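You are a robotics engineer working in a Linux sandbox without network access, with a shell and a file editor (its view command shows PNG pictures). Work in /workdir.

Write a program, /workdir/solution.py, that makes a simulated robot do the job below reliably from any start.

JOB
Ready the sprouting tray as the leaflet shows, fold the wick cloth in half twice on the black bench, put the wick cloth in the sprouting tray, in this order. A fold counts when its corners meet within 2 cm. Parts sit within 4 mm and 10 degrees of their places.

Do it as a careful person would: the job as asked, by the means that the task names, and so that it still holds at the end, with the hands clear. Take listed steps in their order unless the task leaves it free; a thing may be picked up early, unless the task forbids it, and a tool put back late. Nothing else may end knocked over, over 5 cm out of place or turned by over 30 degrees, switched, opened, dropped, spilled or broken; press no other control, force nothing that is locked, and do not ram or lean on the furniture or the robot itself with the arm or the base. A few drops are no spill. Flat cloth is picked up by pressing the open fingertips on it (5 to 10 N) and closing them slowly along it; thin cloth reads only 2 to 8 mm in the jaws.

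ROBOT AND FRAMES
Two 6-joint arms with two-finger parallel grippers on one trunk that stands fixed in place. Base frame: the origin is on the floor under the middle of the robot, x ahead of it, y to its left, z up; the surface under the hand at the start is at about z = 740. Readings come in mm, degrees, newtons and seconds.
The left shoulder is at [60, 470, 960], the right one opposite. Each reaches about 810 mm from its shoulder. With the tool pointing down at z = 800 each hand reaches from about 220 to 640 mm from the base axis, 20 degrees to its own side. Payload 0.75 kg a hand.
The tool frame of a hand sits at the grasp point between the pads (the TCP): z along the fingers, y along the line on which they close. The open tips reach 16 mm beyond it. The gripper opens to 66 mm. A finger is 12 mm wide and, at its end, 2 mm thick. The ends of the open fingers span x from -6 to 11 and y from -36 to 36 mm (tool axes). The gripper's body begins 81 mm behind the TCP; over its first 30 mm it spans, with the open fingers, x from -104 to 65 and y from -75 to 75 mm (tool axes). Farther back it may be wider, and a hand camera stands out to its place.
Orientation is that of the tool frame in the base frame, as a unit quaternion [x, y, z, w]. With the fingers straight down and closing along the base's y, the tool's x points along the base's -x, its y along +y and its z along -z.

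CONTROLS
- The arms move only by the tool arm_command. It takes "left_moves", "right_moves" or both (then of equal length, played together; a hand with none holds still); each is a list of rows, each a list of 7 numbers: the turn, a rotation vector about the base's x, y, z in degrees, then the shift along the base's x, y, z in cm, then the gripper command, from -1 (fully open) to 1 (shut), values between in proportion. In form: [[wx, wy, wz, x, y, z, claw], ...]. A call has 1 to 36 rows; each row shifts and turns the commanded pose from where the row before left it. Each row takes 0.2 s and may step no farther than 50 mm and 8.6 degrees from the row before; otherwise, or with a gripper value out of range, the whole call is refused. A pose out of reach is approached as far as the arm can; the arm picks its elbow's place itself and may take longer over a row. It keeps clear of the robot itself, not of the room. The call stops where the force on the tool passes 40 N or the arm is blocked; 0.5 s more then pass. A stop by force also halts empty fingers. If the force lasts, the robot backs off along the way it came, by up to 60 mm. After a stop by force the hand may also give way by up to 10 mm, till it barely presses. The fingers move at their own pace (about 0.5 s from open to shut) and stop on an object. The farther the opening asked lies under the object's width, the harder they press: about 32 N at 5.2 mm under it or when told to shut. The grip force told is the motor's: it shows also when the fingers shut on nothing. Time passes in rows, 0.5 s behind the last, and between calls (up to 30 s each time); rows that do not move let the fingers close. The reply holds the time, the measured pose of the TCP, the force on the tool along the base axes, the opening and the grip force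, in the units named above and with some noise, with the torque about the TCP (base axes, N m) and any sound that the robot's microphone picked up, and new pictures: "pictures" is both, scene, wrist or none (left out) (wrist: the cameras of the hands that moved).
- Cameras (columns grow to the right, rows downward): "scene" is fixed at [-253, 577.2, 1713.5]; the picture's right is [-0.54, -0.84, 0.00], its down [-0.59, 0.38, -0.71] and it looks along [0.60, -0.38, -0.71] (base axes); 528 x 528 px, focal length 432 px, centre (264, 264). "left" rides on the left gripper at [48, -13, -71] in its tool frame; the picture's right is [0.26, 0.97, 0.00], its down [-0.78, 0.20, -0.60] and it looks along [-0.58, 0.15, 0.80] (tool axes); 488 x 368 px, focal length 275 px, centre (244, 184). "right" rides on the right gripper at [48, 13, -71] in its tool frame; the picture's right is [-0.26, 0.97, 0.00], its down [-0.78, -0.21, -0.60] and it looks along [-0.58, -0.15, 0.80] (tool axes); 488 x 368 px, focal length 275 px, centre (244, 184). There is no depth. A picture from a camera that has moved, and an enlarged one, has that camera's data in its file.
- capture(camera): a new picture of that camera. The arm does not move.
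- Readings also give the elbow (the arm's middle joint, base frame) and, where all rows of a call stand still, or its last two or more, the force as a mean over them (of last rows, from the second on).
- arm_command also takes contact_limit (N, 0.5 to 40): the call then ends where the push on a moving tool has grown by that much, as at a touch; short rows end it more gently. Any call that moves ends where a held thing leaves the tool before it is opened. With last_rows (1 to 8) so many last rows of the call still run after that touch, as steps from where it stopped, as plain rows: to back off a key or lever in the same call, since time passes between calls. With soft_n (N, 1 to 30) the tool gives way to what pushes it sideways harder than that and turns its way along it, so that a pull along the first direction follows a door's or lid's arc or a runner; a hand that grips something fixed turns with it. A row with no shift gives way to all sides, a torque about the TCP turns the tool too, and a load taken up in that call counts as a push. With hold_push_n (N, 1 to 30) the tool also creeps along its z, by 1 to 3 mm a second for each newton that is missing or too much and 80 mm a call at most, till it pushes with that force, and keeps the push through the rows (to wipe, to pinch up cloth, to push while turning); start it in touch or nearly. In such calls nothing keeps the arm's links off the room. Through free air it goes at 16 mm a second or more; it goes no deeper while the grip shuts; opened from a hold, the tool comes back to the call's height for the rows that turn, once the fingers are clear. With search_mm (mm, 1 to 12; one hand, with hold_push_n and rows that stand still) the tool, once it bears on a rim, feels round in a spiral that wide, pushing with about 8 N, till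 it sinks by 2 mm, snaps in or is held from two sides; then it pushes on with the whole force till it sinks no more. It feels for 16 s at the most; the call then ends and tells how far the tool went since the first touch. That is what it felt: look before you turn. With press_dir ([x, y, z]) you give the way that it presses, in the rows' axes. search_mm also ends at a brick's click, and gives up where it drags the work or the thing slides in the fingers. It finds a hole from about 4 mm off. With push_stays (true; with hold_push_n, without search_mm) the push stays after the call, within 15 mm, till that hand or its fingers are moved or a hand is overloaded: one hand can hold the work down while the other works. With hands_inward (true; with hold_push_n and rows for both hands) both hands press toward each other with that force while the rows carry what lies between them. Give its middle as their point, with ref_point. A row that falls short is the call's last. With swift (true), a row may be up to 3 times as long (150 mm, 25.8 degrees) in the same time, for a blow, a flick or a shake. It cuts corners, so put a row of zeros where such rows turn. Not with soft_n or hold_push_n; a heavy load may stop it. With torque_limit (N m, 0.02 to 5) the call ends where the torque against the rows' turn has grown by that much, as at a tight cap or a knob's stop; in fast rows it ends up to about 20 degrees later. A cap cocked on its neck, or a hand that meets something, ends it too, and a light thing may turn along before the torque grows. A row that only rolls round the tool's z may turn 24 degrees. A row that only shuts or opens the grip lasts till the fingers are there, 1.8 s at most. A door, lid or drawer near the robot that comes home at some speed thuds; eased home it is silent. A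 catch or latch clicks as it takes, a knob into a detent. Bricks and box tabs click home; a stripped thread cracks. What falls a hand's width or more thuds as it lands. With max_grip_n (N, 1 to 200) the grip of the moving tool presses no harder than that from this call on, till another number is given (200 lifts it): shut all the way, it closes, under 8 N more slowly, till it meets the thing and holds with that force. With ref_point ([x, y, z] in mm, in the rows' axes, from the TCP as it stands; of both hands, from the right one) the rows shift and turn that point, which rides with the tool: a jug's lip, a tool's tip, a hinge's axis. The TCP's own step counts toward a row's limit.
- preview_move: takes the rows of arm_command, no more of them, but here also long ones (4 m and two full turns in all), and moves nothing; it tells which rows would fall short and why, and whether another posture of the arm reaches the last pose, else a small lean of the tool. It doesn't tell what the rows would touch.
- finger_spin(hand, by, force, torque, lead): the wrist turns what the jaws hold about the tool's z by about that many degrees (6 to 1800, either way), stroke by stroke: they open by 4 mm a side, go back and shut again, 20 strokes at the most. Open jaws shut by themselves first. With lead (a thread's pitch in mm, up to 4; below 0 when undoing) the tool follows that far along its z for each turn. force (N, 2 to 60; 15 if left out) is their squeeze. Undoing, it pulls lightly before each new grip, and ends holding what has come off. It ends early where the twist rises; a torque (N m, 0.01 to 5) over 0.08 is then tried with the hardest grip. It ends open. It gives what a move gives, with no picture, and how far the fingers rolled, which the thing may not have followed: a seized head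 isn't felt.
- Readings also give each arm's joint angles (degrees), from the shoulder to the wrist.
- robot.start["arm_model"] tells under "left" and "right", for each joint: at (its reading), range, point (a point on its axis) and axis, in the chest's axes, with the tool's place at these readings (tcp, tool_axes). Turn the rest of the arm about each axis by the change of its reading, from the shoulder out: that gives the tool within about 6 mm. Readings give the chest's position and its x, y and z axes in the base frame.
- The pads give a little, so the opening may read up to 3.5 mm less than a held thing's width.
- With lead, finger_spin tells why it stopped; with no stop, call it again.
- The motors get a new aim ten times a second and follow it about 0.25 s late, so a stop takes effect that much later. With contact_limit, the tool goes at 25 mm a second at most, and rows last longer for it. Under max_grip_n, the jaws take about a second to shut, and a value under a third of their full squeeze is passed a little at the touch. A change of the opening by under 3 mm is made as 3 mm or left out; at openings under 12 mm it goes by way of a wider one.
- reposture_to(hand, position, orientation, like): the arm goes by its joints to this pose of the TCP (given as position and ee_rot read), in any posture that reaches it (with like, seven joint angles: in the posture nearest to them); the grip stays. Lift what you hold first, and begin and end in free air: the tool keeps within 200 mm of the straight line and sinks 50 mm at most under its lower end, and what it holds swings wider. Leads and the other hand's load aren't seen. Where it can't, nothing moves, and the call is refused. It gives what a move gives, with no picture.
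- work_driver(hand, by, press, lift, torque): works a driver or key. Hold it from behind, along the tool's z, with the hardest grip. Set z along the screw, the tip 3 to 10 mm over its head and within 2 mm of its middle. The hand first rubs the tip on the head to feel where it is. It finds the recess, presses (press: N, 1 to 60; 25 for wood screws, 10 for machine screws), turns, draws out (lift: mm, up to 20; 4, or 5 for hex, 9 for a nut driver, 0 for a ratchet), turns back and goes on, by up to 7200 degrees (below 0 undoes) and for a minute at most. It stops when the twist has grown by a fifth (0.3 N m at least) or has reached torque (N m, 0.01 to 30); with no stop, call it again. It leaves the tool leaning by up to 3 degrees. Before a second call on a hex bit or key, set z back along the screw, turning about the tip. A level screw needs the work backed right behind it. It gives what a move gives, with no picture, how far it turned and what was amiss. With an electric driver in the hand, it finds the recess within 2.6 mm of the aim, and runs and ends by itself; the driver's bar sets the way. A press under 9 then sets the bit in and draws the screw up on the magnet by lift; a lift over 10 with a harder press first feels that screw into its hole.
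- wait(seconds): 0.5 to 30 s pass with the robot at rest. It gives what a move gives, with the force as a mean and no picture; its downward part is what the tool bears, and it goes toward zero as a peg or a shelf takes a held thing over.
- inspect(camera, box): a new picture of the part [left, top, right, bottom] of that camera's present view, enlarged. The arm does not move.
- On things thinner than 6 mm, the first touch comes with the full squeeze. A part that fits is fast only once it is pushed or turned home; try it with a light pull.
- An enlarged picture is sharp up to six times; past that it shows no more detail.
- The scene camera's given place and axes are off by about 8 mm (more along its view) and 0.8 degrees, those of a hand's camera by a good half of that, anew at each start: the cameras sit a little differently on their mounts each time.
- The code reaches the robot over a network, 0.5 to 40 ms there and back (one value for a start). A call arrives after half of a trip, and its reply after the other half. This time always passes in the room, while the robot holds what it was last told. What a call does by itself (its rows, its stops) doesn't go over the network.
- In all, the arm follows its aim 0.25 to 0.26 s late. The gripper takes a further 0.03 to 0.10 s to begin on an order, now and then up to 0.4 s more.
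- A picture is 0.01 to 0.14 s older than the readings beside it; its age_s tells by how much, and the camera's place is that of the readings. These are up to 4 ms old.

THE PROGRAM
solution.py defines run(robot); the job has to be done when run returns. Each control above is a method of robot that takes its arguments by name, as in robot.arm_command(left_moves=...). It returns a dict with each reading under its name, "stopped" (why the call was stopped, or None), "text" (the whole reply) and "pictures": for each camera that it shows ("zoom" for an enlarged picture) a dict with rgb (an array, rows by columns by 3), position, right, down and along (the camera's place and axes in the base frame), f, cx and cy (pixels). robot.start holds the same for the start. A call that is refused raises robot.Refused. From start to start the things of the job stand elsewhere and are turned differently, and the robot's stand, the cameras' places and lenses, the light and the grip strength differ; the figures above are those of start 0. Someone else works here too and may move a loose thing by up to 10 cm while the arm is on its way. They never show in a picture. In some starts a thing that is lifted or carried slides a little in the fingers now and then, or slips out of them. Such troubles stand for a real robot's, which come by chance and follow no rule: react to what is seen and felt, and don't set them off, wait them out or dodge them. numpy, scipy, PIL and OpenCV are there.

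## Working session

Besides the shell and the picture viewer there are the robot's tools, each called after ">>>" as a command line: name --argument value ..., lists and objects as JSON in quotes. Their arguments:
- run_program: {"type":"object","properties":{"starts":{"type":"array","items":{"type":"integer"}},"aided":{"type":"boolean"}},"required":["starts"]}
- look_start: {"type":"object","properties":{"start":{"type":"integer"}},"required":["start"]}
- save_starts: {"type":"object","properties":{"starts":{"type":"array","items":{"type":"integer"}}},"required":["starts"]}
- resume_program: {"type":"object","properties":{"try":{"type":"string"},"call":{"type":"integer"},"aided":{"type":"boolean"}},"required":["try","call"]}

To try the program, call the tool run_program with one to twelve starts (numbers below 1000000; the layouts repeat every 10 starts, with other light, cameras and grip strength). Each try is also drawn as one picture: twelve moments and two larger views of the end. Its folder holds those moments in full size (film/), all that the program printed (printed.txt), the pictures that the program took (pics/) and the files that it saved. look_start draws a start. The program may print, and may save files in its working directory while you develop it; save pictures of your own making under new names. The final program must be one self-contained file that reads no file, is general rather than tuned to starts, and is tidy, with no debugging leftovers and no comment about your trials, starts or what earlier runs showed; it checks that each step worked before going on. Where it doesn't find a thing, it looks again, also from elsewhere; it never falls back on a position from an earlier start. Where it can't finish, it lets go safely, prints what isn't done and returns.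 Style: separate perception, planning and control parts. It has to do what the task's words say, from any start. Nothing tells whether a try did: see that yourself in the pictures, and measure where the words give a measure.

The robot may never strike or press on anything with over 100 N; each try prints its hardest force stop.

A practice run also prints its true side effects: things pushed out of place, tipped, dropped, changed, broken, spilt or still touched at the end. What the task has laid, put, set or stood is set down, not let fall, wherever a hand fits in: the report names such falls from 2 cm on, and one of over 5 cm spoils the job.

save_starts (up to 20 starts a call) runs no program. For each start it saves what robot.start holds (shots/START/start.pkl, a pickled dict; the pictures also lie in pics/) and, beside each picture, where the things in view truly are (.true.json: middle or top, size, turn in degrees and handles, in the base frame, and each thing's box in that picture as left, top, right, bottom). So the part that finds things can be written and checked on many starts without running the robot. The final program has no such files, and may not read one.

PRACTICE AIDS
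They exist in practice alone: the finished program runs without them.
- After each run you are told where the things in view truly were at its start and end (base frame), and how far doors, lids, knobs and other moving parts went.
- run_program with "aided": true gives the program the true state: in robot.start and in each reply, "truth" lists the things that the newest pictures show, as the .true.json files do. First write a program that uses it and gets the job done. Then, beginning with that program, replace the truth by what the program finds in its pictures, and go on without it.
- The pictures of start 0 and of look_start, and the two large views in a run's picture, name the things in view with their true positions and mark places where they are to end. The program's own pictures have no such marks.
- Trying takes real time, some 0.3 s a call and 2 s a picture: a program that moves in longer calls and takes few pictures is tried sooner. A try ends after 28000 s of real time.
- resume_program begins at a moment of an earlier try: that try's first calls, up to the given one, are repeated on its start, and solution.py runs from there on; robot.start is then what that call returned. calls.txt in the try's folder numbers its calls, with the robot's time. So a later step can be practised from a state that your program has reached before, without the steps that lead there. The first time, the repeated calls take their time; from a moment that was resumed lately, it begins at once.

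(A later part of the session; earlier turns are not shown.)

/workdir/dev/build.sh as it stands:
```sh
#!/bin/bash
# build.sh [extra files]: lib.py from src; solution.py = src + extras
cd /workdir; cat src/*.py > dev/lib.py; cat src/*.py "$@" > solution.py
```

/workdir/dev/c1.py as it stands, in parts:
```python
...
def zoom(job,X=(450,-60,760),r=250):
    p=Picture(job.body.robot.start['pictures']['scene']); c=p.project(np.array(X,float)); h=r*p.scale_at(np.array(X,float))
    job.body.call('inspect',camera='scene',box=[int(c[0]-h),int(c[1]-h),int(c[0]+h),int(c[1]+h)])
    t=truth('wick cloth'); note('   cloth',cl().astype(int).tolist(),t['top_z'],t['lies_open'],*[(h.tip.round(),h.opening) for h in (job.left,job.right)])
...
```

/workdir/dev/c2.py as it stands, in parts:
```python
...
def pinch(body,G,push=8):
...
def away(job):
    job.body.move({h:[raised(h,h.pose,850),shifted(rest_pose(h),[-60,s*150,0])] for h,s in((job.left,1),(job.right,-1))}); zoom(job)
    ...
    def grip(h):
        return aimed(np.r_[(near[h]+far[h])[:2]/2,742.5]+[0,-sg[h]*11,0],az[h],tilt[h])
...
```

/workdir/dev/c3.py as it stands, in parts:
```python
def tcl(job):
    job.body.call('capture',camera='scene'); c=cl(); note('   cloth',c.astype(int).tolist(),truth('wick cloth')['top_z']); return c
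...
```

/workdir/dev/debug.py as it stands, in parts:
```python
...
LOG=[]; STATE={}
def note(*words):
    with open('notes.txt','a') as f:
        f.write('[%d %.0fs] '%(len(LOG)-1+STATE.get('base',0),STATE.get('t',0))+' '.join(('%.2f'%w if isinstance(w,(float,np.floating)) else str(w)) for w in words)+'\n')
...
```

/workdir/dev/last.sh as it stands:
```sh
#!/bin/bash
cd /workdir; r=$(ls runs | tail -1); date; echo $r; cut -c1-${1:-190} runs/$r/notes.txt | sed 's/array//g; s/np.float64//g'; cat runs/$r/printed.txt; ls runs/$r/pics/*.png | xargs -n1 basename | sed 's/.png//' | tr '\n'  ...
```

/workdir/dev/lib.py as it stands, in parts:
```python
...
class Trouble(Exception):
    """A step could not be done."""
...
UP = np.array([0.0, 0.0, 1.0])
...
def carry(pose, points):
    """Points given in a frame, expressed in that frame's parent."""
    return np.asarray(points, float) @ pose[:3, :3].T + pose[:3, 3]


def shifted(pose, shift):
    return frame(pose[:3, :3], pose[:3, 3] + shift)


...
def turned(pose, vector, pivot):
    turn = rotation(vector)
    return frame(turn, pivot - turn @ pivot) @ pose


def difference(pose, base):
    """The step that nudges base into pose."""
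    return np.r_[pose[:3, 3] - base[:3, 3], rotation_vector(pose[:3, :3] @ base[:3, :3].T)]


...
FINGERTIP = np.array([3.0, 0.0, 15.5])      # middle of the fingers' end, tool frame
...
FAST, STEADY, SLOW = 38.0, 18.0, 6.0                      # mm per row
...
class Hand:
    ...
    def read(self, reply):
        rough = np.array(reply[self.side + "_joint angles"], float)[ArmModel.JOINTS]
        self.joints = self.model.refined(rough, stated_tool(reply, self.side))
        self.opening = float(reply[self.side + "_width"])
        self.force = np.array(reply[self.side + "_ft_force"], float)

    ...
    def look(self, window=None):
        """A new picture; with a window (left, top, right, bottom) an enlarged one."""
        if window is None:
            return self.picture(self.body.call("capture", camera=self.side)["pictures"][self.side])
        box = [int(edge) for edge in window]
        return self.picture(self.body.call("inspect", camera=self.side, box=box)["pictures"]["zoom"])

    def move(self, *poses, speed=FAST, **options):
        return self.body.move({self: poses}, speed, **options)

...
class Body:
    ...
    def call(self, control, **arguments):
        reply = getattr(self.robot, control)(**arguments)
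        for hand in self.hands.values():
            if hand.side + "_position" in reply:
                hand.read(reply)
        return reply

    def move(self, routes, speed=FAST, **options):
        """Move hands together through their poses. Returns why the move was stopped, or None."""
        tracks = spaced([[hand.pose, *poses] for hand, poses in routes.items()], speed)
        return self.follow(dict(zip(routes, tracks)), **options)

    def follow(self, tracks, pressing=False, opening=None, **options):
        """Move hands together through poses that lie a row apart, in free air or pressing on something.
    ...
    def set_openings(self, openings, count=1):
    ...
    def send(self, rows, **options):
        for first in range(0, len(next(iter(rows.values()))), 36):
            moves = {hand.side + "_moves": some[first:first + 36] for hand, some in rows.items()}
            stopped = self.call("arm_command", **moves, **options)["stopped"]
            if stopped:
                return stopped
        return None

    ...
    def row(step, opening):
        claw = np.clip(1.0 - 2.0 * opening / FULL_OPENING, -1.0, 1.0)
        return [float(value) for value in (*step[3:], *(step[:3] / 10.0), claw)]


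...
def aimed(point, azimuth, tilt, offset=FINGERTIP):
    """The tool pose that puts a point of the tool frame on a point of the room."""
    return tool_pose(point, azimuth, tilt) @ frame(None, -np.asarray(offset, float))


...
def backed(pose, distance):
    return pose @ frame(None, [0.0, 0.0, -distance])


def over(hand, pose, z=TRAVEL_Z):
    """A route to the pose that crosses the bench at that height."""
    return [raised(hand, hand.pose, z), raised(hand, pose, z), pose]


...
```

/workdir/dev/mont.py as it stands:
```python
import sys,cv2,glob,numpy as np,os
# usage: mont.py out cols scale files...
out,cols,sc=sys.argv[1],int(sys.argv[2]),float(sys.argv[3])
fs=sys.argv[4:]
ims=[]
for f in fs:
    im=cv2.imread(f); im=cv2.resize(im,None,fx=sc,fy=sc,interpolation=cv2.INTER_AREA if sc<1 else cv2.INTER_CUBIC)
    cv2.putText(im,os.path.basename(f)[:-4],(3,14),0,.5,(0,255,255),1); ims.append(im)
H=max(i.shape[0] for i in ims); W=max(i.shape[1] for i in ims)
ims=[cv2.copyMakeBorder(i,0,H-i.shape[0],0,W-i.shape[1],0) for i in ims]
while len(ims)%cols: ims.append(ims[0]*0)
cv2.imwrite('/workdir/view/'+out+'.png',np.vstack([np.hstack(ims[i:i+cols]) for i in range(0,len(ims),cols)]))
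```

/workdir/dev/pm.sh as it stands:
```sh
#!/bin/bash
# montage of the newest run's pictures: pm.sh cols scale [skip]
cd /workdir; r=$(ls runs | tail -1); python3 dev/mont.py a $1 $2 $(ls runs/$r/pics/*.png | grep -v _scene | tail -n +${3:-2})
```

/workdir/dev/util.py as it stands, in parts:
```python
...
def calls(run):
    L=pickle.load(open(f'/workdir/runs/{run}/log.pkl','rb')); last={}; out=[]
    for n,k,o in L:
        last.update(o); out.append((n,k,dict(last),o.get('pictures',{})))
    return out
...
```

View /workdir/view/a.png

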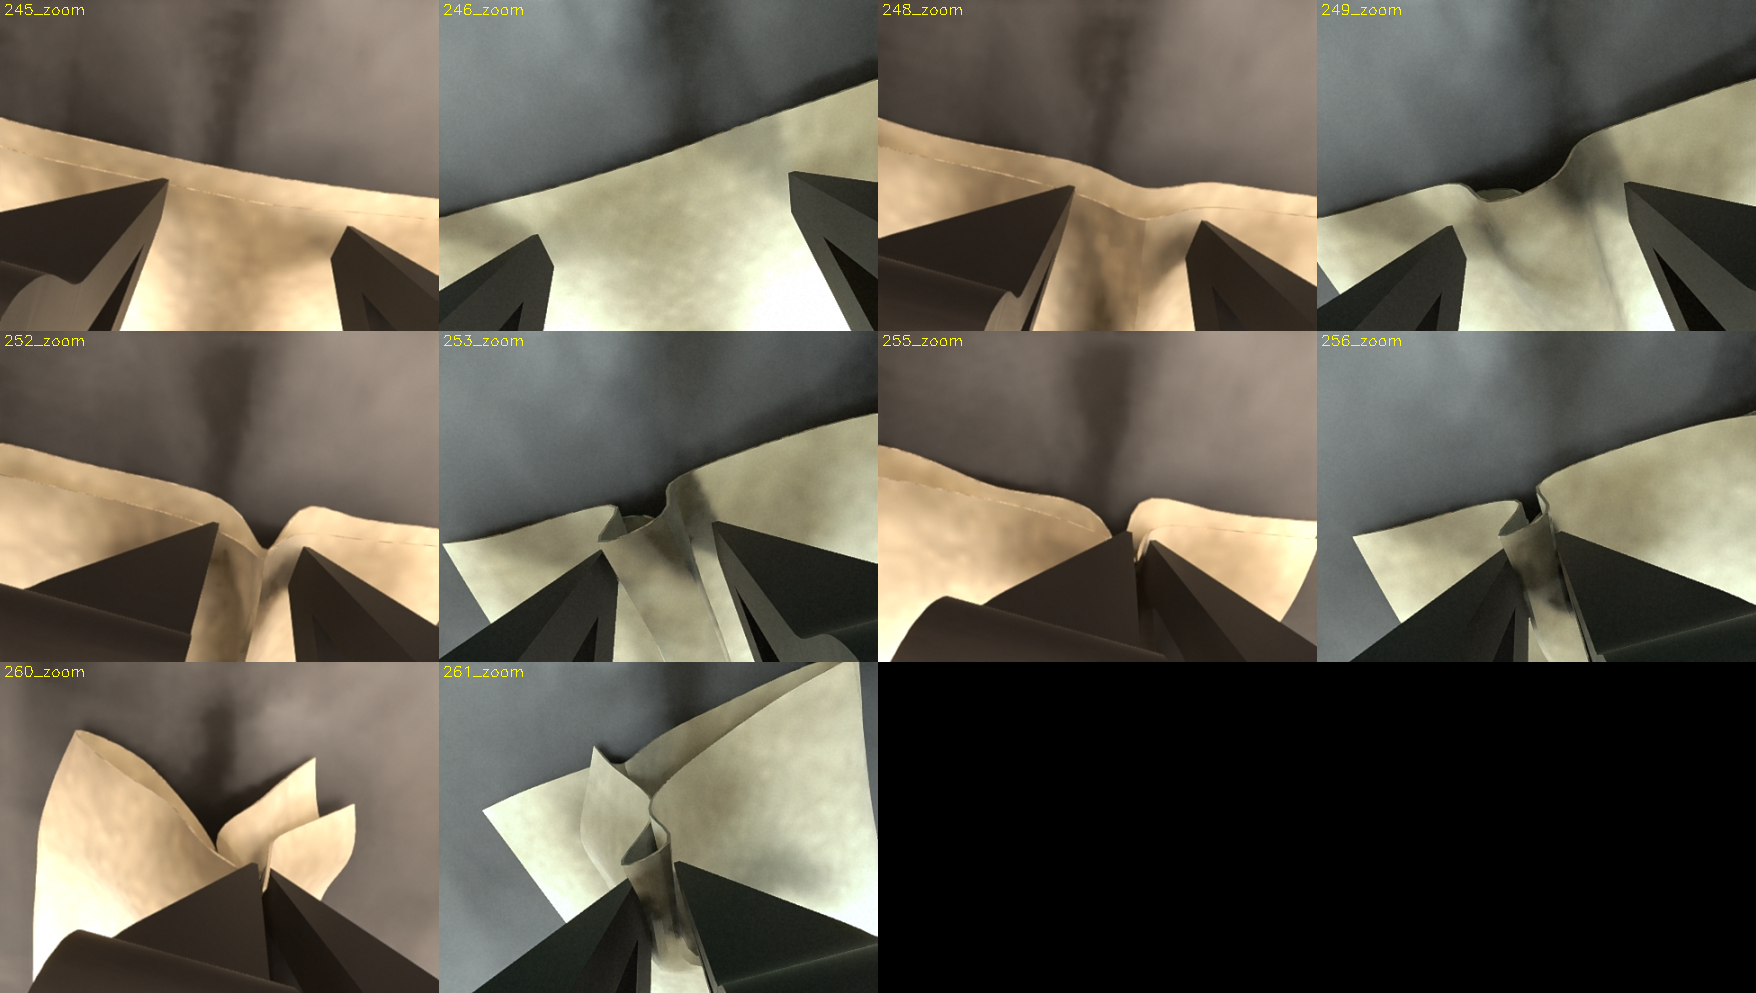

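```bash
cd /workdir && cat >> dev/c3.py <<'EOF'
def rolled(pose,a): return turned(pose,[a,0,0],carry(pose,FINGERTIP))
def f2(job):
    b=job.body; L,R=job.left,job.right; c=tcl(job); w=W2
    xe=min(c[0][0]+c[1][0],c[2][0]+c[3][0])/2; ym=c[:,1].mean()
    for h in (L,R): h.aperture=w
    tilt={L:TL,R:TR}
    P={L:np.array([xe+XL,ym,744]),R:np.array([xe+XR,ym,743.5])}; G={h:aimed(P[h],0,tilt[h]) for h in P}
    b.move({h:over(h,shifted(G[h],UP*40),860) for h in P})
    pinch(b,G); b.call('wait',seconds=1.0); zoom(job,(370,-40,780),200)
    if min(h.opening for h in P)<.8: raise Trouble('missed')
    A={h:h.tip for h in P}
    def at(h,y,z):
        return rolled(aimed([A[h][0]+STRETCH*(1 if h is R else -1),y,742+z],0,tilt[h]),np.clip((y+40)/4,0,25) if h is R else np.clip((y+80)/3,-25,0))
    for ts in ([(ym+10,50)],[(ym+60,145),(YH,145)],[(YH-40,122),(YH-90,70)],[(YH-140,22),(YH-165,12)]):
        b.move({h:[at(h,*t) for t in ts] for h in P},speed=STEADY); zoom(job,(370,-40,780),200)
        for h in P: h.look()
    b.set_openings({h:18 for h in P},1)
    b.move({h:[backed(h.pose,70)] for h in P},speed=SLOW*2)
    for h in P: h.look()
    away(job)
EOF
cat > dev/cfg.py <<'EOF'
RESUME=('021_start3','fold1')
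PLAN=['f2']; W2=46; TL=40; TR=0; XL=-122; XR=-18; YH=40; STRETCH=0
EOF
dev/build.sh dev/debug.py dev/c1.py dev/c2.py dev/c3.py dev/cfg.py
```

```text
(no output)
```

>>> resume_program --try "021_start3" --call 200 --aided true

```text
start 3: the program ran to its end; ended at 300 s after 34 calls; force stops 0; side effects: wick cloth is still touched; picture: runs/025_start3/film.png
truly, at the start (base frame, mm): sprouting tray middle [488.0, -394.0, 753.0], turned -87.0 degrees; drip feeder middle [664.0, 218.0, 789.0], turned -105.0 degrees; dial thermometer middle [479.0, 269.0, 769.0], turned -105.0 degrees; name stake middle [571.0, 244.0, 774.0], turned -105.0 degrees; moisture meter middle [525.0, 256.0, 769.0], turned -105.0 degrees; drip feeder middle [618.0, 231.0, 789.0], turned -105.0 degrees; wick cloth middle [486.0, -56.0, 740.0], its own corners [[325.0, 97.0, 741.0], [333.0, -206.0, 741.0], [637.0, -203.0, 741.0], [629.0, 99.0, 741.0]], 100% lying open; black bench top [615.0, -95.0, 740.0], turned -90.0 degrees; sprouting tray top [466.0, -395.0, 744.0], turned -87.0 degrees
truly, at the end (base frame, mm): sprouting tray middle [486.0, -394.0, 753.0], turned -87.0 degrees; drip feeder middle [591.0, -296.0, 789.0], turned -86.0 degrees; dial thermometer middle [593.0, -342.0, 769.0], turned -86.0 degrees; name stake middle [596.0, -388.0, 774.0], turned -87.0 degrees; moisture meter middle [598.0, -434.0, 769.0], turned -88.0 degrees; drip feeder middle [601.0, -479.0, 789.0], turned -87.0 degrees; wick cloth middle [318.0, -74.0, 744.0], its own corners [[327.0, 48.0, 741.0], [273.0, -31.0, 668.0], [412.0, -12.0, 741.0], [405.0, -17.0, 742.0]], 34% lying open; black bench top [615.0, -95.0, 740.0], turned -90.0 degrees; sprouting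 tray top [465.0, -395.0, 744.0], turned -87.0 degrees; socket block middle [570.0, 246.0, 753.0], turned -105.0 degrees; leaflet middle [820.0, -319.0, 873.0], turned -84.0 degrees
```

```bash
cd /workdir && dev/last.sh; dev/pm.sh 6 0.62
```

```text
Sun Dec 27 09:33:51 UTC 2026
025_start3
[200 0s] == f2
[201 0s]    cloth [[424, 88, 741], [426, -215, 741], [436, -219, 741], [427, 84, 741]] 755.00
[206 276s] down [ 0.4  0.3  1.1  0.2 -0.2 -0.3] [ 0.5 -4.2  5.1]
[206 276s] down [ 2.  -0.5 -1.5  0.1 -0.1 -0.2] [-0.6 -0.4  2.8]
[207 277s] pressed [-0.2  1.8  1.5 -1.   1.8  1.2] [ 5.1 -7.4 14.4]
[207 277s] pressed [ 1.7 -0.9 -1.8  0.2 -0.2 -0.1] [-0.6 -0.7 11.1]
[209 284s] closed left [-1.3  4.6  0.9 -0.9  2.3  2. ] 5.20 [ 1.8  1.  16.7]
[210 284s] closed right [-0.7 -0.3 -1.8  0.1 -0.   0.2] 4.80 [ 0.9  0.3 13.5]
[212 286s]    cloth [[426, 68, 741], [420, -199, 741], [430, -199, 741], [434, 54, 741]] 770.00 0.42 (([301., -61., 745.]), 5.2) (([406., -66., 742.]), 4.8)
[214 287s]    cloth [[425, 66, 741], [413, -192, 741], [434, -177, 741], [438, 41, 741]] 805.00 0.41 (([303., -58., 790.]), 1.6) (([409., -55., 789.]), 1.6)
[218 290s]    cloth [[377, 60, 741], [266, -40, 741], [423, 29, 748], [418, 31, 760]] 900.00 0.15 (([302.,  37., 891.]), 1.6) (([407.,  41., 886.]), 1.6)
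[222 293s]    cloth [[377, 62, 741], [264, -39, 734], [425, 9, 741], [417, 6, 742]] 828.00 0.25 (([300., -47., 810.]), 1.6) (([404., -50., 813.]), 1.6)
[226 296s]    cloth [[322, 44, 741], [252, -42, 669], [412, -11, 741], [405, -16, 742]] 773.00 0.32 (([ 303., -126.,  753.]), 1.6) (([ 406., -127.,  758.]), 1.6)
[230 299s]    text: left hand out of reach, approached as far as the arm can: row 3 (row 3: the arm would meet the robot's body; short by 8.0 mm and 0.0 degrees)
[233 300s]    text: left hand out of reach, approached as far as the arm can: row 1 (row 1: the arm would meet the robot's body; short by 9.0 mm and 0.0 degrees)
[234 300s]    cloth [[327, 48, 741], [273, -31, 668], [412, -12, 741], [405, -17, 742]] 768.00 0.34 (([ 291., -120.,  763.]), 17.6) (([ 408., -127.,  792.]), 17.6)
[234 300s] == done f2 
237_zoom 238_scene 247_zoom 248_zoom 250_zoom 252_zoom 253_left 254_right 256_zoom 257_left 258_right 260_zoom 261_left 262_right 264_zoom 265_left 266_right 269_left 270_right 273_zoom 
```

View /workdir/view/a.png

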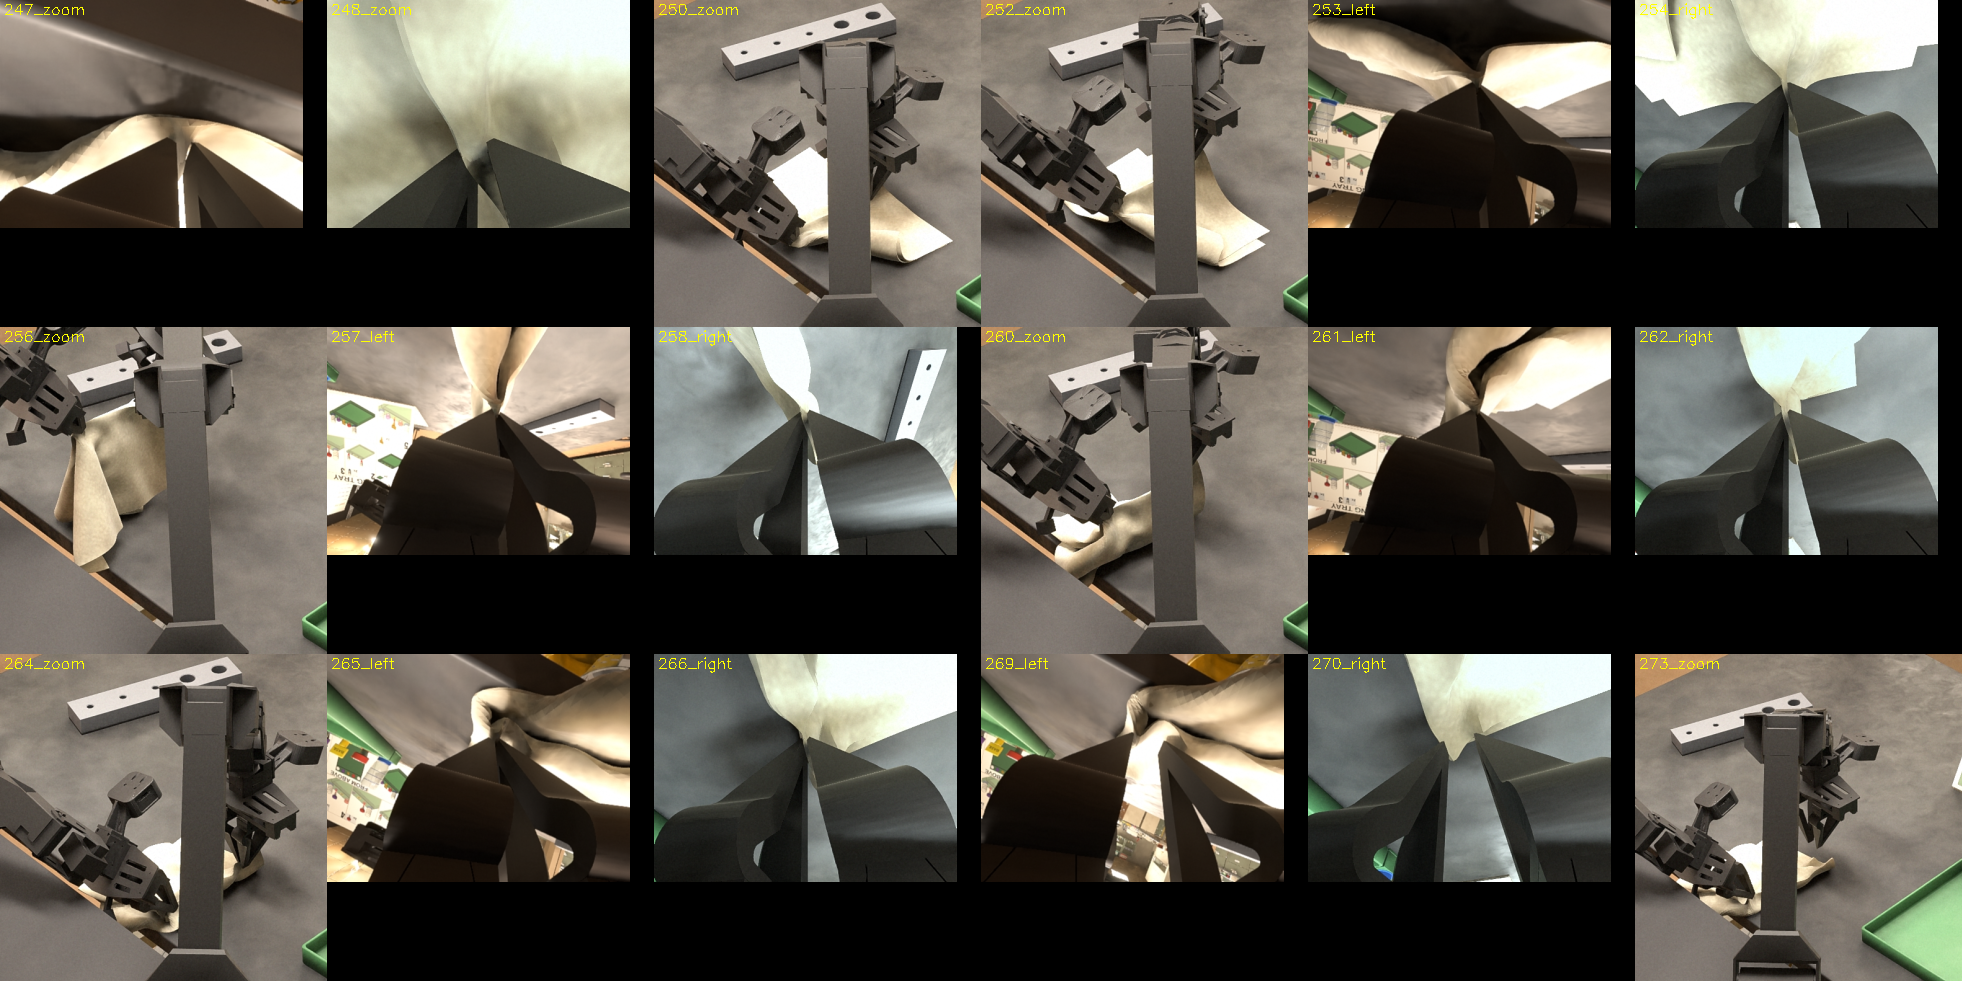

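```bash
cd /workdir/dev && python3 -c "
from util import *
for run in ('025_start3','024_start3'):
  C=calls(run)
  for i in range(6,24):
    n,k,o,ps=C[i]
    if n in('arm_command','wait'): print(i+200,o['time_s'],o['left_width'],o['left_gripper_force'],o['right_width'],o['right_gripper_force'],o['left_ft_force'],o['right_ft_force'])
"; cd ..; python3 - <<'EOF'
s=open('dev/c3.py').read()
s+='''
def ends2(job):
    b=job.body; L,R=job.left,job.right; c=tcl(job); Z=(100,0,388,217)
    G={L:aimed([c[0][0]-DXS[0],min(c[0][1],c[3][1])-IN,744.5],-90,0),R:aimed([c[1][0]-DXS[1],max(c[1][1],c[2][1])+IN,744.5],90,0)}
    w={L:WS[0],R:WS[1]}; push={L:PS[0],R:PS[1]}; grip={L:GS[0],R:GS[1]}
    for h in G: h.aperture=w[h]
    b.move({h:over(h,shifted(G[h],UP*12),860) for h in G})
    b.move({h:[G[h]] for h in G},speed=SLOW)
    for h in G: h.load=-push[h]
    b.follow({h:[h.pose]*2 for h in G},pressing=True)
    for h in G: note('pressed',difference(h.pose,G[h]),h.force)
    b.send({h:[b.row(np.zeros(6),x) for x in np.linspace(h.aperture,16,4)[1:]] for h in G})
    def st(t):
        o=LOG[-1][2]; note(t,[(o[s+'_width'],o[s+'_gripper_force']) for s in('left','right')],L.tip,R.tip)
    st('half')
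    for h in G: b.send({h:[b.row(np.zeros(6),0)]},max_grip_n=grip[h]); h.aperture=0; st('shut')
    b.call('wait',seconds=1.0); st('waited')
    for h in G: h.look(Z); h.load=0
    for dz in (3,6,12,25):
        b.move({h:[shifted(h.pose,[0,s*-dz/4,dz])] for h,s in ((L,1),(R,-1))},speed=SLOW); st('lift')
    for h in G: h.look(Z)
    tcl(job)
'''
open('dev/c3.py','w').write(s)
EOF
cat > dev/cfg.py <<'EOF'
RESUME=('021_start3','fold1')
PLAN=['ends2']; WS=(46,46); PS=(6,6); GS=(5,11); DXS=(55,55); IN=22
EOF
dev/build.sh dev/debug.py dev/c1.py dev/c2.py dev/c3.py dev/cfg.py
```

```text
206 275.8 45.6 0.8 45.6 0.1 [0.5, -4.2, 5.1] [-0.6, -0.4, 2.8]
207 276.7 45.2 0.0 45.6 0.0 [5.1, -7.4, 14.4] [-0.6, -0.7, 11.1]
208 284.1 5.2 8.0 4.8 5.7 [1.8, 1.0, 16.7] [0.9, 0.3, 13.5]
211 285.7 5.2 7.3 4.8 5.6 [2.1, 1.3, 16.4] [1.0, -0.2, 12.5]
213 287.1 1.6 32.8 1.6 32.4 [2.8, -11.0, -4.7] [1.0, 1.2, -4.7]
217 290.4 1.6 33.5 1.6 33.0 [2.1, -9.2, -2.1] [-9.7, -10.8, -0.9]
221 292.9 1.6 33.0 1.6 32.4 [-1.0, 9.8, 1.6] [2.1, 2.3, 1.4]
206 274.8 43.6 0.1 60.0 0.2 [2.4, -0.9, 2.2] [-0.5, -0.8, 3.6]
207 275.8 43.6 0.1 60.0 0.1 [3.6, -4.3, 11.9] [1.5, 0.9, 8.1]
210 278.1 30.4 1.9 41.2 0.1 [0.8, -1.8, 9.7] [0.9, 0.0, 7.0]
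213 284.7 20.4 2.2 25.6 0.0 [0.1, -0.7, 10.8] [-1.9, -2.7, 7.1]
216 291.5 3.6 3.8 8.4 31.7 [1.1, -0.1, 9.3] [-1.8, -1.3, 7.6]
219 293.1 3.6 3.7 8.4 31.0 [0.1, 0.3, 9.1] [-0.9, -1.7, 7.7]
221 295.8 2.0 32.7 8.0 30.3 [0.9, 0.1, -4.3] [1.5, -0.3, -3.8]
```

>>> resume_program --try "021_start3" --call 200 --aided true

```text
start 3: the program ran to its end; ended at 285 s after 17 calls; force stops 0; side effects: wick cloth is still touched; picture: runs/026_start3/film.png
truly, at the start (base frame, mm): sprouting tray middle [488.0, -394.0, 753.0], turned -87.0 degrees; drip feeder middle [664.0, 218.0, 789.0], turned -105.0 degrees; dial thermometer middle [479.0, 269.0, 769.0], turned -105.0 degrees; name stake middle [571.0, 244.0, 774.0], turned -105.0 degrees; moisture meter middle [525.0, 256.0, 769.0], turned -105.0 degrees; drip feeder middle [618.0, 231.0, 789.0], turned -105.0 degrees; wick cloth middle [486.0, -56.0, 740.0], its own corners [[325.0, 97.0, 741.0], [333.0, -206.0, 741.0], [637.0, -203.0, 741.0], [629.0, 99.0, 741.0]], 100% lying open; black bench top [615.0, -95.0, 740.0], turned -90.0 degrees; sprouting tray top [466.0, -395.0, 744.0], turned -87.0 degrees
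truly, at the end (base frame, mm): sprouting tray middle [486.0, -394.0, 753.0], turned -87.0 degrees; drip feeder middle [591.0, -296.0, 789.0], turned -86.0 degrees; dial thermometer middle [593.0, -342.0, 769.0], turned -86.0 degrees; name stake middle [596.0, -388.0, 774.0], turned -87.0 degrees; moisture meter middle [598.0, -434.0, 769.0], turned -88.0 degrees; drip feeder middle [601.0, -479.0, 789.0], turned -87.0 degrees; wick cloth middle [362.0, -74.0, 756.0], its own corners [[425.0, 82.0, 741.0], [391.0, -210.0, 744.0], [405.0, -217.0, 758.0], [370.0, 71.0, 742.0]], 40% lying open; black bench top [615.0, -95.0, 740.0], turned -90.0 degrees; sprouting tray top [465.0, -395.0, 744.0], turned -87.0 degrees; socket block middle [570.0, 246.0, 753.0], turned -105.0 degrees
```

```bash
cd /workdir && dev/last.sh; dev/pm.sh 4 0.9
```

```text
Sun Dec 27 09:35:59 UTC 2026
026_start3
[200 0s] == ends2
[201 0s]    cloth [[424, 88, 741], [426, -215, 741], [436, -219, 741], [427, 84, 741]] 755.00
[204 273s] pressed [ 2.2  0.7 -2.6  0.4  0.1 -0.2] [-0.2  0.8  7.2]
[204 273s] pressed [ 2.4  0.3 -2.5  0.1 -0.2  0.4] [ 0.3 -1.7  8.1]
[205 274s] half [(14.0, 1.2), (14.4, 1.7)] [369.9  62.  741.8] [ 373.3 -191.7  741.9]
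[206 276s] shut [(1.6, 27.0), (14.4, 1.7)] [369.6  61.5 741.8] [ 373.3 -191.7  741.9]
[207 278s] shut [(2.4, 6.1), (2.8, 11.1)] [370.   61.3 741.9] [ 373.6 -191.3  742. ]
[208 279s] waited [(2.4, 6.5), (2.8, 11.4)] [370.   61.4 741.9] [ 373.6 -191.3  742. ]
[211 280s] lift [(2.4, 7.0), (2.8, 11.5)] [370.6  60.1 743.9] [ 374.  -190.5  745.4]
[212 281s] lift [(2.4, 6.5), (2.8, 11.1)] [371.   58.8 748.5] [ 373.8 -190.1  749.1]
[213 282s] lift [(2.4, 7.1), (2.8, 11.3)] [369.7  55.2 760.7] [ 374.4 -186.2  761.4]
[214 284s] lift [(2.4, 6.7), (2.8, 11.1)] [370.9  51.7 783.8] [ 376.8 -184.3  785.4]
[217 284s]    cloth [[425, 82, 741], [391, -210, 744], [405, -217, 758], [370, 71, 742]] 804.00
[217 284s] == done ends2 
237_zoom 238_scene 246_zoom 247_zoom 253_zoom 254_zoom 255_scene 
```

View /workdir/view/a.png

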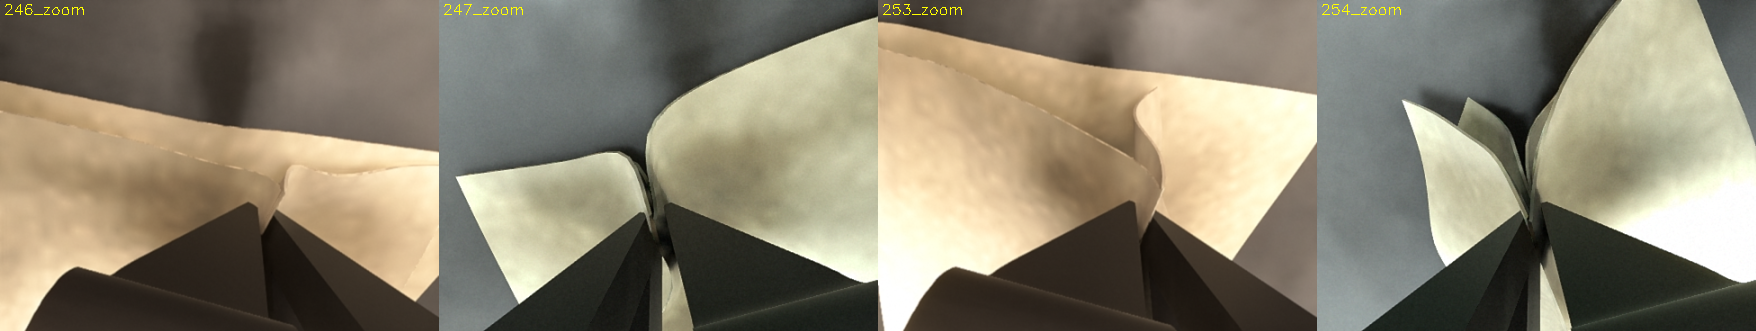

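```bash
cd /workdir && cat > dev/c4.py <<'EOF'

import os
def queued():
    n=len(os.listdir('/workdir/runs')); return QUEUE[max(0,min(len(QUEUE)-1,n-Q0))],n
def ends3(job):
    b=job.body; L,R=job.left,job.right; c=tcl(job); Z=(100,0,388,217)
    (step,P),n=queued(); P=dict(zip((L,R),P)); note(n,step,list(P.values()))
    G={L:aimed([c[0][0]-P[L][0],min(c[0][1],c[3][1])-P[L][1],744.5],-90,0),R:aimed([c[1][0]-P[R][0],max(c[1][1],c[2][1])+P[R][1],744.5],90,0)}
    for h in G: h.aperture=P[h][2]
    b.move({h:over(h,shifted(G[h],UP*12),840) for h in G})
    b.move({h:[G[h]] for h in G},speed=SLOW)
    for h in G: h.load=-P[h][3]
    b.follow({h:[h.pose]*2 for h in G},pressing=True)
    def st(t):
        o=LOG[-1][2]; note(t,[(o[s+'_width'],o[s+'_gripper_force'],o[s+'_ft_force'][2]) for s in('left','right')],L.tip,R.tip)
    st('pressed')
    b.send({h:[b.row([0,0,0,0,0,.01*(-1)**i],x) for i,x in enumerate(np.linspace(h.aperture,14,step+1)[1:])] for h in G})
    st('half')
    for h in G: b.send({h:[b.row(np.zeros(6),0)]},max_grip_n=P[h][4]); h.aperture=0
    st('shut'); tcl(job)
    for h in G: h.load=0
    b.move({h:[shifted(h.pose,[0,s*-10,45])] for h,s in ((L,1),(R,-1))},speed=SLOW); st('lift')
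    for h in G: h.look(Z)
    tcl(job)
EOF
cat > dev/cfg.py <<'EOF'
RESUME=('021_start3','fold1')
PLAN=['ends3']; Q0=NRUNS
QUEUE=[(8,[(55,22,46,12,200),(55,30,46,12,200)]),(8,[(61,30,46,12,11),(64,22,46,12,11)]),(16,[(55,22,44,18,11),(50,26,44,18,200)]),(16,[(49,26,46,8,11),(58,26,46,8,200)])]
EOF
sed -i "s/NRUNS/$(( $(ls runs | wc -l) + 1 ))/" dev/cfg.py; dev/build.sh dev/debug.py dev/c1.py dev/c2.py dev/c3.py dev/c4.py dev/cfg.py; cat dev/cfg.py
```

```text
RESUME=('021_start3','fold1')
PLAN=['ends3']; Q0=29
QUEUE=[(8,[(55,22,46,12,200),(55,30,46,12,200)]),(8,[(61,30,46,12,11),(64,22,46,12,11)]),(16,[(55,22,44,18,11),(50,26,44,18,200)]),(16,[(49,26,46,8,11),(58,26,46,8,200)])]
```

>>> resume_program --try "021_start3" --call 200 --aided true

```text
start 3: the program ran to its end; ended at 273 s after 4 calls; force stops 0; side effects: wick cloth is still touched; picture: runs/027_start3/film.png
truly, at the start (base frame, mm): sprouting tray middle [488.0, -394.0, 753.0], turned -87.0 degrees; drip feeder middle [664.0, 218.0, 789.0], turned -105.0 degrees; dial thermometer middle [479.0, 269.0, 769.0], turned -105.0 degrees; name stake middle [571.0, 244.0, 774.0], turned -105.0 degrees; moisture meter middle [525.0, 256.0, 769.0], turned -105.0 degrees; drip feeder middle [618.0, 231.0, 789.0], turned -105.0 degrees; wick cloth middle [486.0, -56.0, 740.0], its own corners [[325.0, 97.0, 741.0], [333.0, -206.0, 741.0], [637.0, -203.0, 741.0], [629.0, 99.0, 741.0]], 100% lying open; black bench top [615.0, -95.0, 740.0], turned -90.0 degrees; sprouting tray top [466.0, -395.0, 744.0], turned -87.0 degrees
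truly, at the end (base frame, mm): sprouting tray middle [486.0, -394.0, 753.0], turned -87.0 degrees; drip feeder middle [591.0, -296.0, 789.0], turned -86.0 degrees; dial thermometer middle [593.0, -342.0, 769.0], turned -86.0 degrees; name stake middle [596.0, -388.0, 774.0], turned -87.0 degrees; moisture meter middle [598.0, -434.0, 769.0], turned -88.0 degrees; drip feeder middle [601.0, -479.0, 789.0], turned -87.0 degrees; wick cloth middle [358.0, -70.0, 742.0], its own corners [[424.0, 88.0, 741.0], [427.0, -215.0, 741.0], [436.0, -218.0, 741.0], [427.0, 84.0, 741.0]], 53% lying open; black bench top [615.0, -95.0, 740.0], turned -90.0 degrees; sprouting tray top [465.0, -395.0, 744.0], turned -87.0 degrees; socket block middle [570.0, 246.0, 753.0], turned -105.0 degrees
Traceback (most recent call last):
  File "solution.py", line 1326, in run
    steps[name]() if name in steps else globals()[name](job)
                                        ~~~~~~~~~~~~~~~^^^^^
  File "solution.py", line 1522, in ends3
    b.send({h:[b.row([0,0,0,0,0,.01*(-1)**i],x) for i,x in enumerate(np.linspace(h.aperture,14,step+1)[1:])] for h in G})
               ~~~~~^^^^^^^^^^^^^^^^^^^^^^^^^^^
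  File "solution.py", line 930, in row
    return [float(value) for value in (*step[3:], *(step[:3] / 10.0), claw)]
                                                    ~~~~~~~~~^~~~~~
TypeError: unsupported operand type(s) for /: 'list' and 'float'
```

>>> resume_program --try "021_start3" --call 200 --aided true

```text
start 3: the program ran to its end; ended at 273 s after 4 calls; force stops 0; side effects: wick cloth is still touched; picture: runs/028_start3/film.png
truly, at the start (base frame, mm): sprouting tray middle [488.0, -394.0, 753.0], turned -87.0 degrees; drip feeder middle [664.0, 218.0, 789.0], turned -105.0 degrees; dial thermometer middle [479.0, 269.0, 769.0], turned -105.0 degrees; name stake middle [571.0, 244.0, 774.0], turned -105.0 degrees; moisture meter middle [525.0, 256.0, 769.0], turned -105.0 degrees; drip feeder middle [618.0, 231.0, 789.0], turned -105.0 degrees; wick cloth middle [486.0, -56.0, 740.0], its own corners [[325.0, 97.0, 741.0], [333.0, -206.0, 741.0], [637.0, -203.0, 741.0], [629.0, 99.0, 741.0]], 100% lying open; black bench top [615.0, -95.0, 740.0], turned -90.0 degrees; sprouting tray top [466.0, -395.0, 744.0], turned -87.0 degrees
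truly, at the end (base frame, mm): sprouting tray middle [486.0, -394.0, 753.0], turned -87.0 degrees; drip feeder middle [591.0, -296.0, 789.0], turned -86.0 degrees; dial thermometer middle [593.0, -342.0, 769.0], turned -86.0 degrees; name stake middle [596.0, -388.0, 774.0], turned -87.0 degrees; moisture meter middle [598.0, -434.0, 769.0], turned -88.0 degrees; drip feeder middle [601.0, -479.0, 789.0], turned -87.0 degrees; wick cloth middle [358.0, -69.0, 742.0], its own corners [[424.0, 88.0, 741.0], [426.0, -214.0, 741.0], [436.0, -218.0, 741.0], [427.0, 84.0, 741.0]], 53% lying open; black bench top [615.0, -95.0, 740.0], turned -90.0 degrees; sprouting tray top [465.0, -395.0, 744.0], turned -87.0 degrees; socket block middle [570.0, 246.0, 753.0], turned -105.0 degrees
Traceback (most recent call last):
  File "solution.py", line 1326, in run
    steps[name]() if name in steps else globals()[name](job)
                                        ~~~~~~~~~~~~~~~^^^^^
  File "solution.py", line 1522, in ends3
    b.send({h:[b.row([0,0,0,0,0,.01*(-1)**i],x) for i,x in enumerate(np.linspace(h.aperture,14,step+1)[1:])] for h in G})
               ~~~~~^^^^^^^^^^^^^^^^^^^^^^^^^^^
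  File "solution.py", line 930, in row
    return [float(value) for value in (*step[3:], *(step[:3] / 10.0), claw)]
                                                    ~~~~~~~~~^~~~~~
TypeError: unsupported operand type(s) for /: 'list' and 'float'
```

>>> resume_program --try "021_start3" --call 200 --aided true

```text
start 3: the program ran to its end; ended at 273 s after 4 calls; force stops 0; side effects: wick cloth is still touched; picture: runs/029_start3/film.png
truly, at the start (base frame, mm): sprouting tray middle [488.0, -394.0, 753.0], turned -87.0 degrees; drip feeder middle [664.0, 218.0, 789.0], turned -105.0 degrees; dial thermometer middle [479.0, 269.0, 769.0], turned -105.0 degrees; name stake middle [571.0, 244.0, 774.0], turned -105.0 degrees; moisture meter middle [525.0, 256.0, 769.0], turned -105.0 degrees; drip feeder middle [618.0, 231.0, 789.0], turned -105.0 degrees; wick cloth middle [486.0, -56.0, 740.0], its own corners [[325.0, 97.0, 741.0], [333.0, -206.0, 741.0], [637.0, -203.0, 741.0], [629.0, 99.0, 741.0]], 100% lying open; black bench top [615.0, -95.0, 740.0], turned -90.0 degrees; sprouting tray top [466.0, -395.0, 744.0], turned -87.0 degrees
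truly, at the end (base frame, mm): sprouting tray middle [486.0, -394.0, 753.0], turned -87.0 degrees; drip feeder middle [591.0, -296.0, 789.0], turned -86.0 degrees; dial thermometer middle [593.0, -342.0, 769.0], turned -86.0 degrees; name stake middle [596.0, -388.0, 774.0], turned -87.0 degrees; moisture meter middle [598.0, -434.0, 769.0], turned -88.0 degrees; drip feeder middle [601.0, -479.0, 789.0], turned -87.0 degrees; wick cloth middle [357.0, -69.0, 742.0], its own corners [[424.0, 88.0, 741.0], [426.0, -215.0, 741.0], [436.0, -218.0, 741.0], [426.0, 84.0, 741.0]], 53% lying open; black bench top [615.0, -95.0, 740.0], turned -90.0 degrees; sprouting tray top [465.0, -395.0, 744.0], turned -87.0 degrees; socket block middle [570.0, 246.0, 753.0], turned -105.0 degrees
Traceback (most recent call last):
  File "solution.py", line 1326, in run
    steps[name]() if name in steps else globals()[name](job)
                                        ~~~~~~~~~~~~~~~^^^^^
  File "solution.py", line 1522, in ends3
    b.send({h:[b.row([0,0,0,0,0,.01*(-1)**i],x) for i,x in enumerate(np.linspace(h.aperture,14,step+1)[1:])] for h in G})
               ~~~~~^^^^^^^^^^^^^^^^^^^^^^^^^^^
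  File "solution.py", line 930, in row
    return [float(value) for value in (*step[3:], *(step[:3] / 10.0), claw)]
                                                    ~~~~~~~~~^~~~~~
TypeError: unsupported operand type(s) for /: 'list' and 'float'
```

>>> resume_program --try "021_start3" --call 200 --aided true

```text
start 3: the program ran to its end; ended at 273 s after 4 calls; force stops 0; side effects: wick cloth is still touched; picture: runs/030_start3/film.png
truly, at the start (base frame, mm): sprouting tray middle [488.0, -394.0, 753.0], turned -87.0 degrees; drip feeder middle [664.0, 218.0, 789.0], turned -105.0 degrees; dial thermometer middle [479.0, 269.0, 769.0], turned -105.0 degrees; name stake middle [571.0, 244.0, 774.0], turned -105.0 degrees; moisture meter middle [525.0, 256.0, 769.0], turned -105.0 degrees; drip feeder middle [618.0, 231.0, 789.0], turned -105.0 degrees; wick cloth middle [486.0, -56.0, 740.0], its own corners [[325.0, 97.0, 741.0], [333.0, -206.0, 741.0], [637.0, -203.0, 741.0], [629.0, 99.0, 741.0]], 100% lying open; black bench top [615.0, -95.0, 740.0], turned -90.0 degrees; sprouting tray top [466.0, -395.0, 744.0], turned -87.0 degrees
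truly, at the end (base frame, mm): sprouting tray middle [486.0, -394.0, 753.0], turned -87.0 degrees; drip feeder middle [591.0, -296.0, 789.0], turned -86.0 degrees; dial thermometer middle [593.0, -342.0, 769.0], turned -86.0 degrees; name stake middle [596.0, -388.0, 774.0], turned -87.0 degrees; moisture meter middle [598.0, -434.0, 769.0], turned -88.0 degrees; drip feeder middle [601.0, -479.0, 789.0], turned -87.0 degrees; wick cloth middle [358.0, -70.0, 742.0], its own corners [[424.0, 87.0, 741.0], [427.0, -215.0, 741.0], [436.0, -218.0, 741.0], [426.0, 83.0, 741.0]], 53% lying open; black bench top [615.0, -95.0, 740.0], turned -90.0 degrees; sprouting tray top [465.0, -395.0, 744.0], turned -87.0 degrees; socket block middle [570.0, 246.0, 753.0], turned -105.0 degrees
Traceback (most recent call last):
  File "solution.py", line 1326, in run
    steps[name]() if name in steps else globals()[name](job)
                                        ~~~~~~~~~~~~~~~^^^^^
  File "solution.py", line 1522, in ends3
    b.send({h:[b.row([0,0,0,0,0,.01*(-1)**i],x) for i,x in enumerate(np.linspace(h.aperture,14,step+1)[1:])] for h in G})
               ~~~~~^^^^^^^^^^^^^^^^^^^^^^^^^^^
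  File "solution.py", line 930, in row
    return [float(value) for value in (*step[3:], *(step[:3] / 10.0), claw)]
                                                    ~~~~~~~~~^~~~~~
TypeError: unsupported operand type(s) for /: 'list' and 'float'
```

```bash
cd /workdir; for r in $(ls runs | tail -4); do tail -n +3 runs/$r/notes.txt | grep -v '==' | cut -c1-170; cat runs/$r/printed.txt; done; python3 dev/mont.py a 4 0.8 $(for r in $(ls runs | tail -4); do ls runs/$r/pics/*zoom.png | tail -2; done)
```

```text
[201 0s] 29 8 [(55, 22, 46, 12, 200), (55, 30, 46, 12, 200)]
[204 273s] pressed [(45.6, 0.1, 15.2), (45.6, 0.0, 14.5)] [370.3  63.3 741.8] [ 375.3 -185.6  741.8]
Traceback (most recent call last):
  File "solution.py", line 1326, in run
    steps[name]() if name in steps else globals()[name](job)
                                        ~~~~~~~~~~~~~~~^^^^^
  File "solution.py", line 1522, in ends3
    b.send({h:[b.row([0,0,0,0,0,.01*(-1)**i],x) for i,x in enumerate(np.linspace(h.aperture,14,step+1)[1:])] for h in G})
               ~~~~~^^^^^^^^^^^^^^^^^^^^^^^^^^^
  File "solution.py", line 930, in row
    return [float(value) for value in (*step[3:], *(step[:3] / 10.0), claw)]
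                                                    ~~~~~~~~~^~~~~~
TypeError: unsupported operand type(s) for /: 'list' and 'float'

[201 0s] 30 8 [(61, 30, 46, 12, 11), (64, 22, 46, 12, 11)]
[204 273s] pressed [(45.6, 0.1, 14.7), (45.6, 0.0, 15.3)] [364.3  55.1 741.7] [ 364.9 -192.8  742. ]
Traceback (most recent call last):
  File "solution.py", line 1326, in run
    steps[name]() if name in steps else globals()[name](job)
                                        ~~~~~~~~~~~~~~~^^^^^
  File "solution.py", line 1522, in ends3
    b.send({h:[b.row([0,0,0,0,0,.01*(-1)**i],x) for i,x in enumerate(np.linspace(h.aperture,14,step+1)[1:])] for h in G})
               ~~~~~^^^^^^^^^^^^^^^^^^^^^^^^^^^
  File "solution.py", line 930, in row
    return [float(value) for value in (*step[3:], *(step[:3] / 10.0), claw)]
                                                    ~~~~~~~~~^~~~~~
TypeError: unsupported operand type(s) for /: 'list' and 'float'

[201 0s] 31 16 [(55, 22, 44, 18, 11), (50, 26, 44, 18, 200)]
[204 273s] pressed [(43.2, 0.1, 20.3), (43.6, 0.0, 21.0)] [371.3  61.8 741.9] [ 378.8 -189.   741.7]
Traceback (most recent call last):
  File "solution.py", line 1326, in run
    steps[name]() if name in steps else globals()[name](job)
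                                        ~~~~~~~~~~~~~~~^^^^^
  File "solution.py", line 1522, in ends3
    b.send({h:[b.row([0,0,0,0,0,.01*(-1)**i],x) for i,x in enumerate(np.linspace(h.aperture,14,step+1)[1:])] for h in G})
               ~~~~~^^^^^^^^^^^^^^^^^^^^^^^^^^^
  File "solution.py", line 930, in row
    return [float(value) for value in (*step[3:], *(step[:3] / 10.0), claw)]
                                                    ~~~~~~~~~^~~~~~
TypeError: unsupported operand type(s) for /: 'list' and 'float'

[201 0s] 32 16 [(49, 26, 46, 8, 11), (58, 26, 46, 8, 200)]
[204 273s] pressed [(45.6, 0.0, 10.2), (45.6, 0.0, 10.6)] [376.9  59.4 741.8] [ 371.5 -189.7  741.8]
Traceback (most recent call last):
  File "solution.py", line 1326, in run
    steps[name]() if name in steps else globals()[name](job)
                                        ~~~~~~~~~~~~~~~^^^^^
  File "solution.py", line 1522, in ends3
    b.send({h:[b.row([0,0,0,0,0,.01*(-1)**i],x) for i,x in enumerate(np.linspace(h.aperture,14,step+1)[1:])] for h in G})
               ~~~~~^^^^^^^^^^^^^^^^^^^^^^^^^^^
  File "solution.py", line 930, in row
    return [float(value) for value in (*step[3:], *(step[:3] / 10.0), claw)]
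                                                    ~~~~~~~~~^~~~~~
TypeError: unsupported operand type(s) for /: 'list' and 'float'
```

View /workdir/view/a.png

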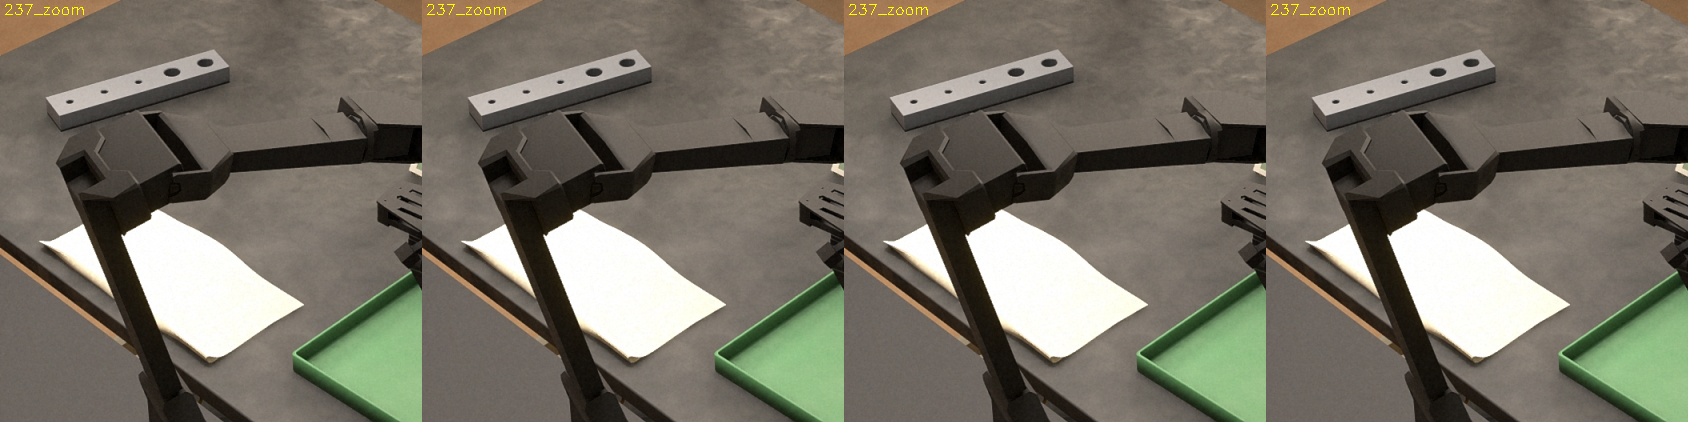

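```bash
cd /workdir && sed -i 's/b.row(\[0,0,0,0,0,.01\*(-1)\*\*i\],x)/b.row(np.r_[0,0,0,0,0,.01*(-1)**i],x)/' dev/c4.py && cat > dev/cfg.py <<'EOF'
RESUME=('021_start3','fold1')
PLAN=['ends3']; Q0=NRUNS
QUEUE=[(8,[(55,22,46,8,200),(55,30,46,8,200)]),(16,[(61,30,46,8,11),(64,22,46,8,11)]),(16,[(49,26,42,8,11),(50,26,42,8,200)])]
EOF
sed -i "s/NRUNS/$(( $(ls runs | wc -l) + 1 ))/" dev/cfg.py; dev/build.sh dev/debug.py dev/c1.py dev/c2.py dev/c3.py dev/c4.py dev/cfg.py
```

```text
(no output)
```

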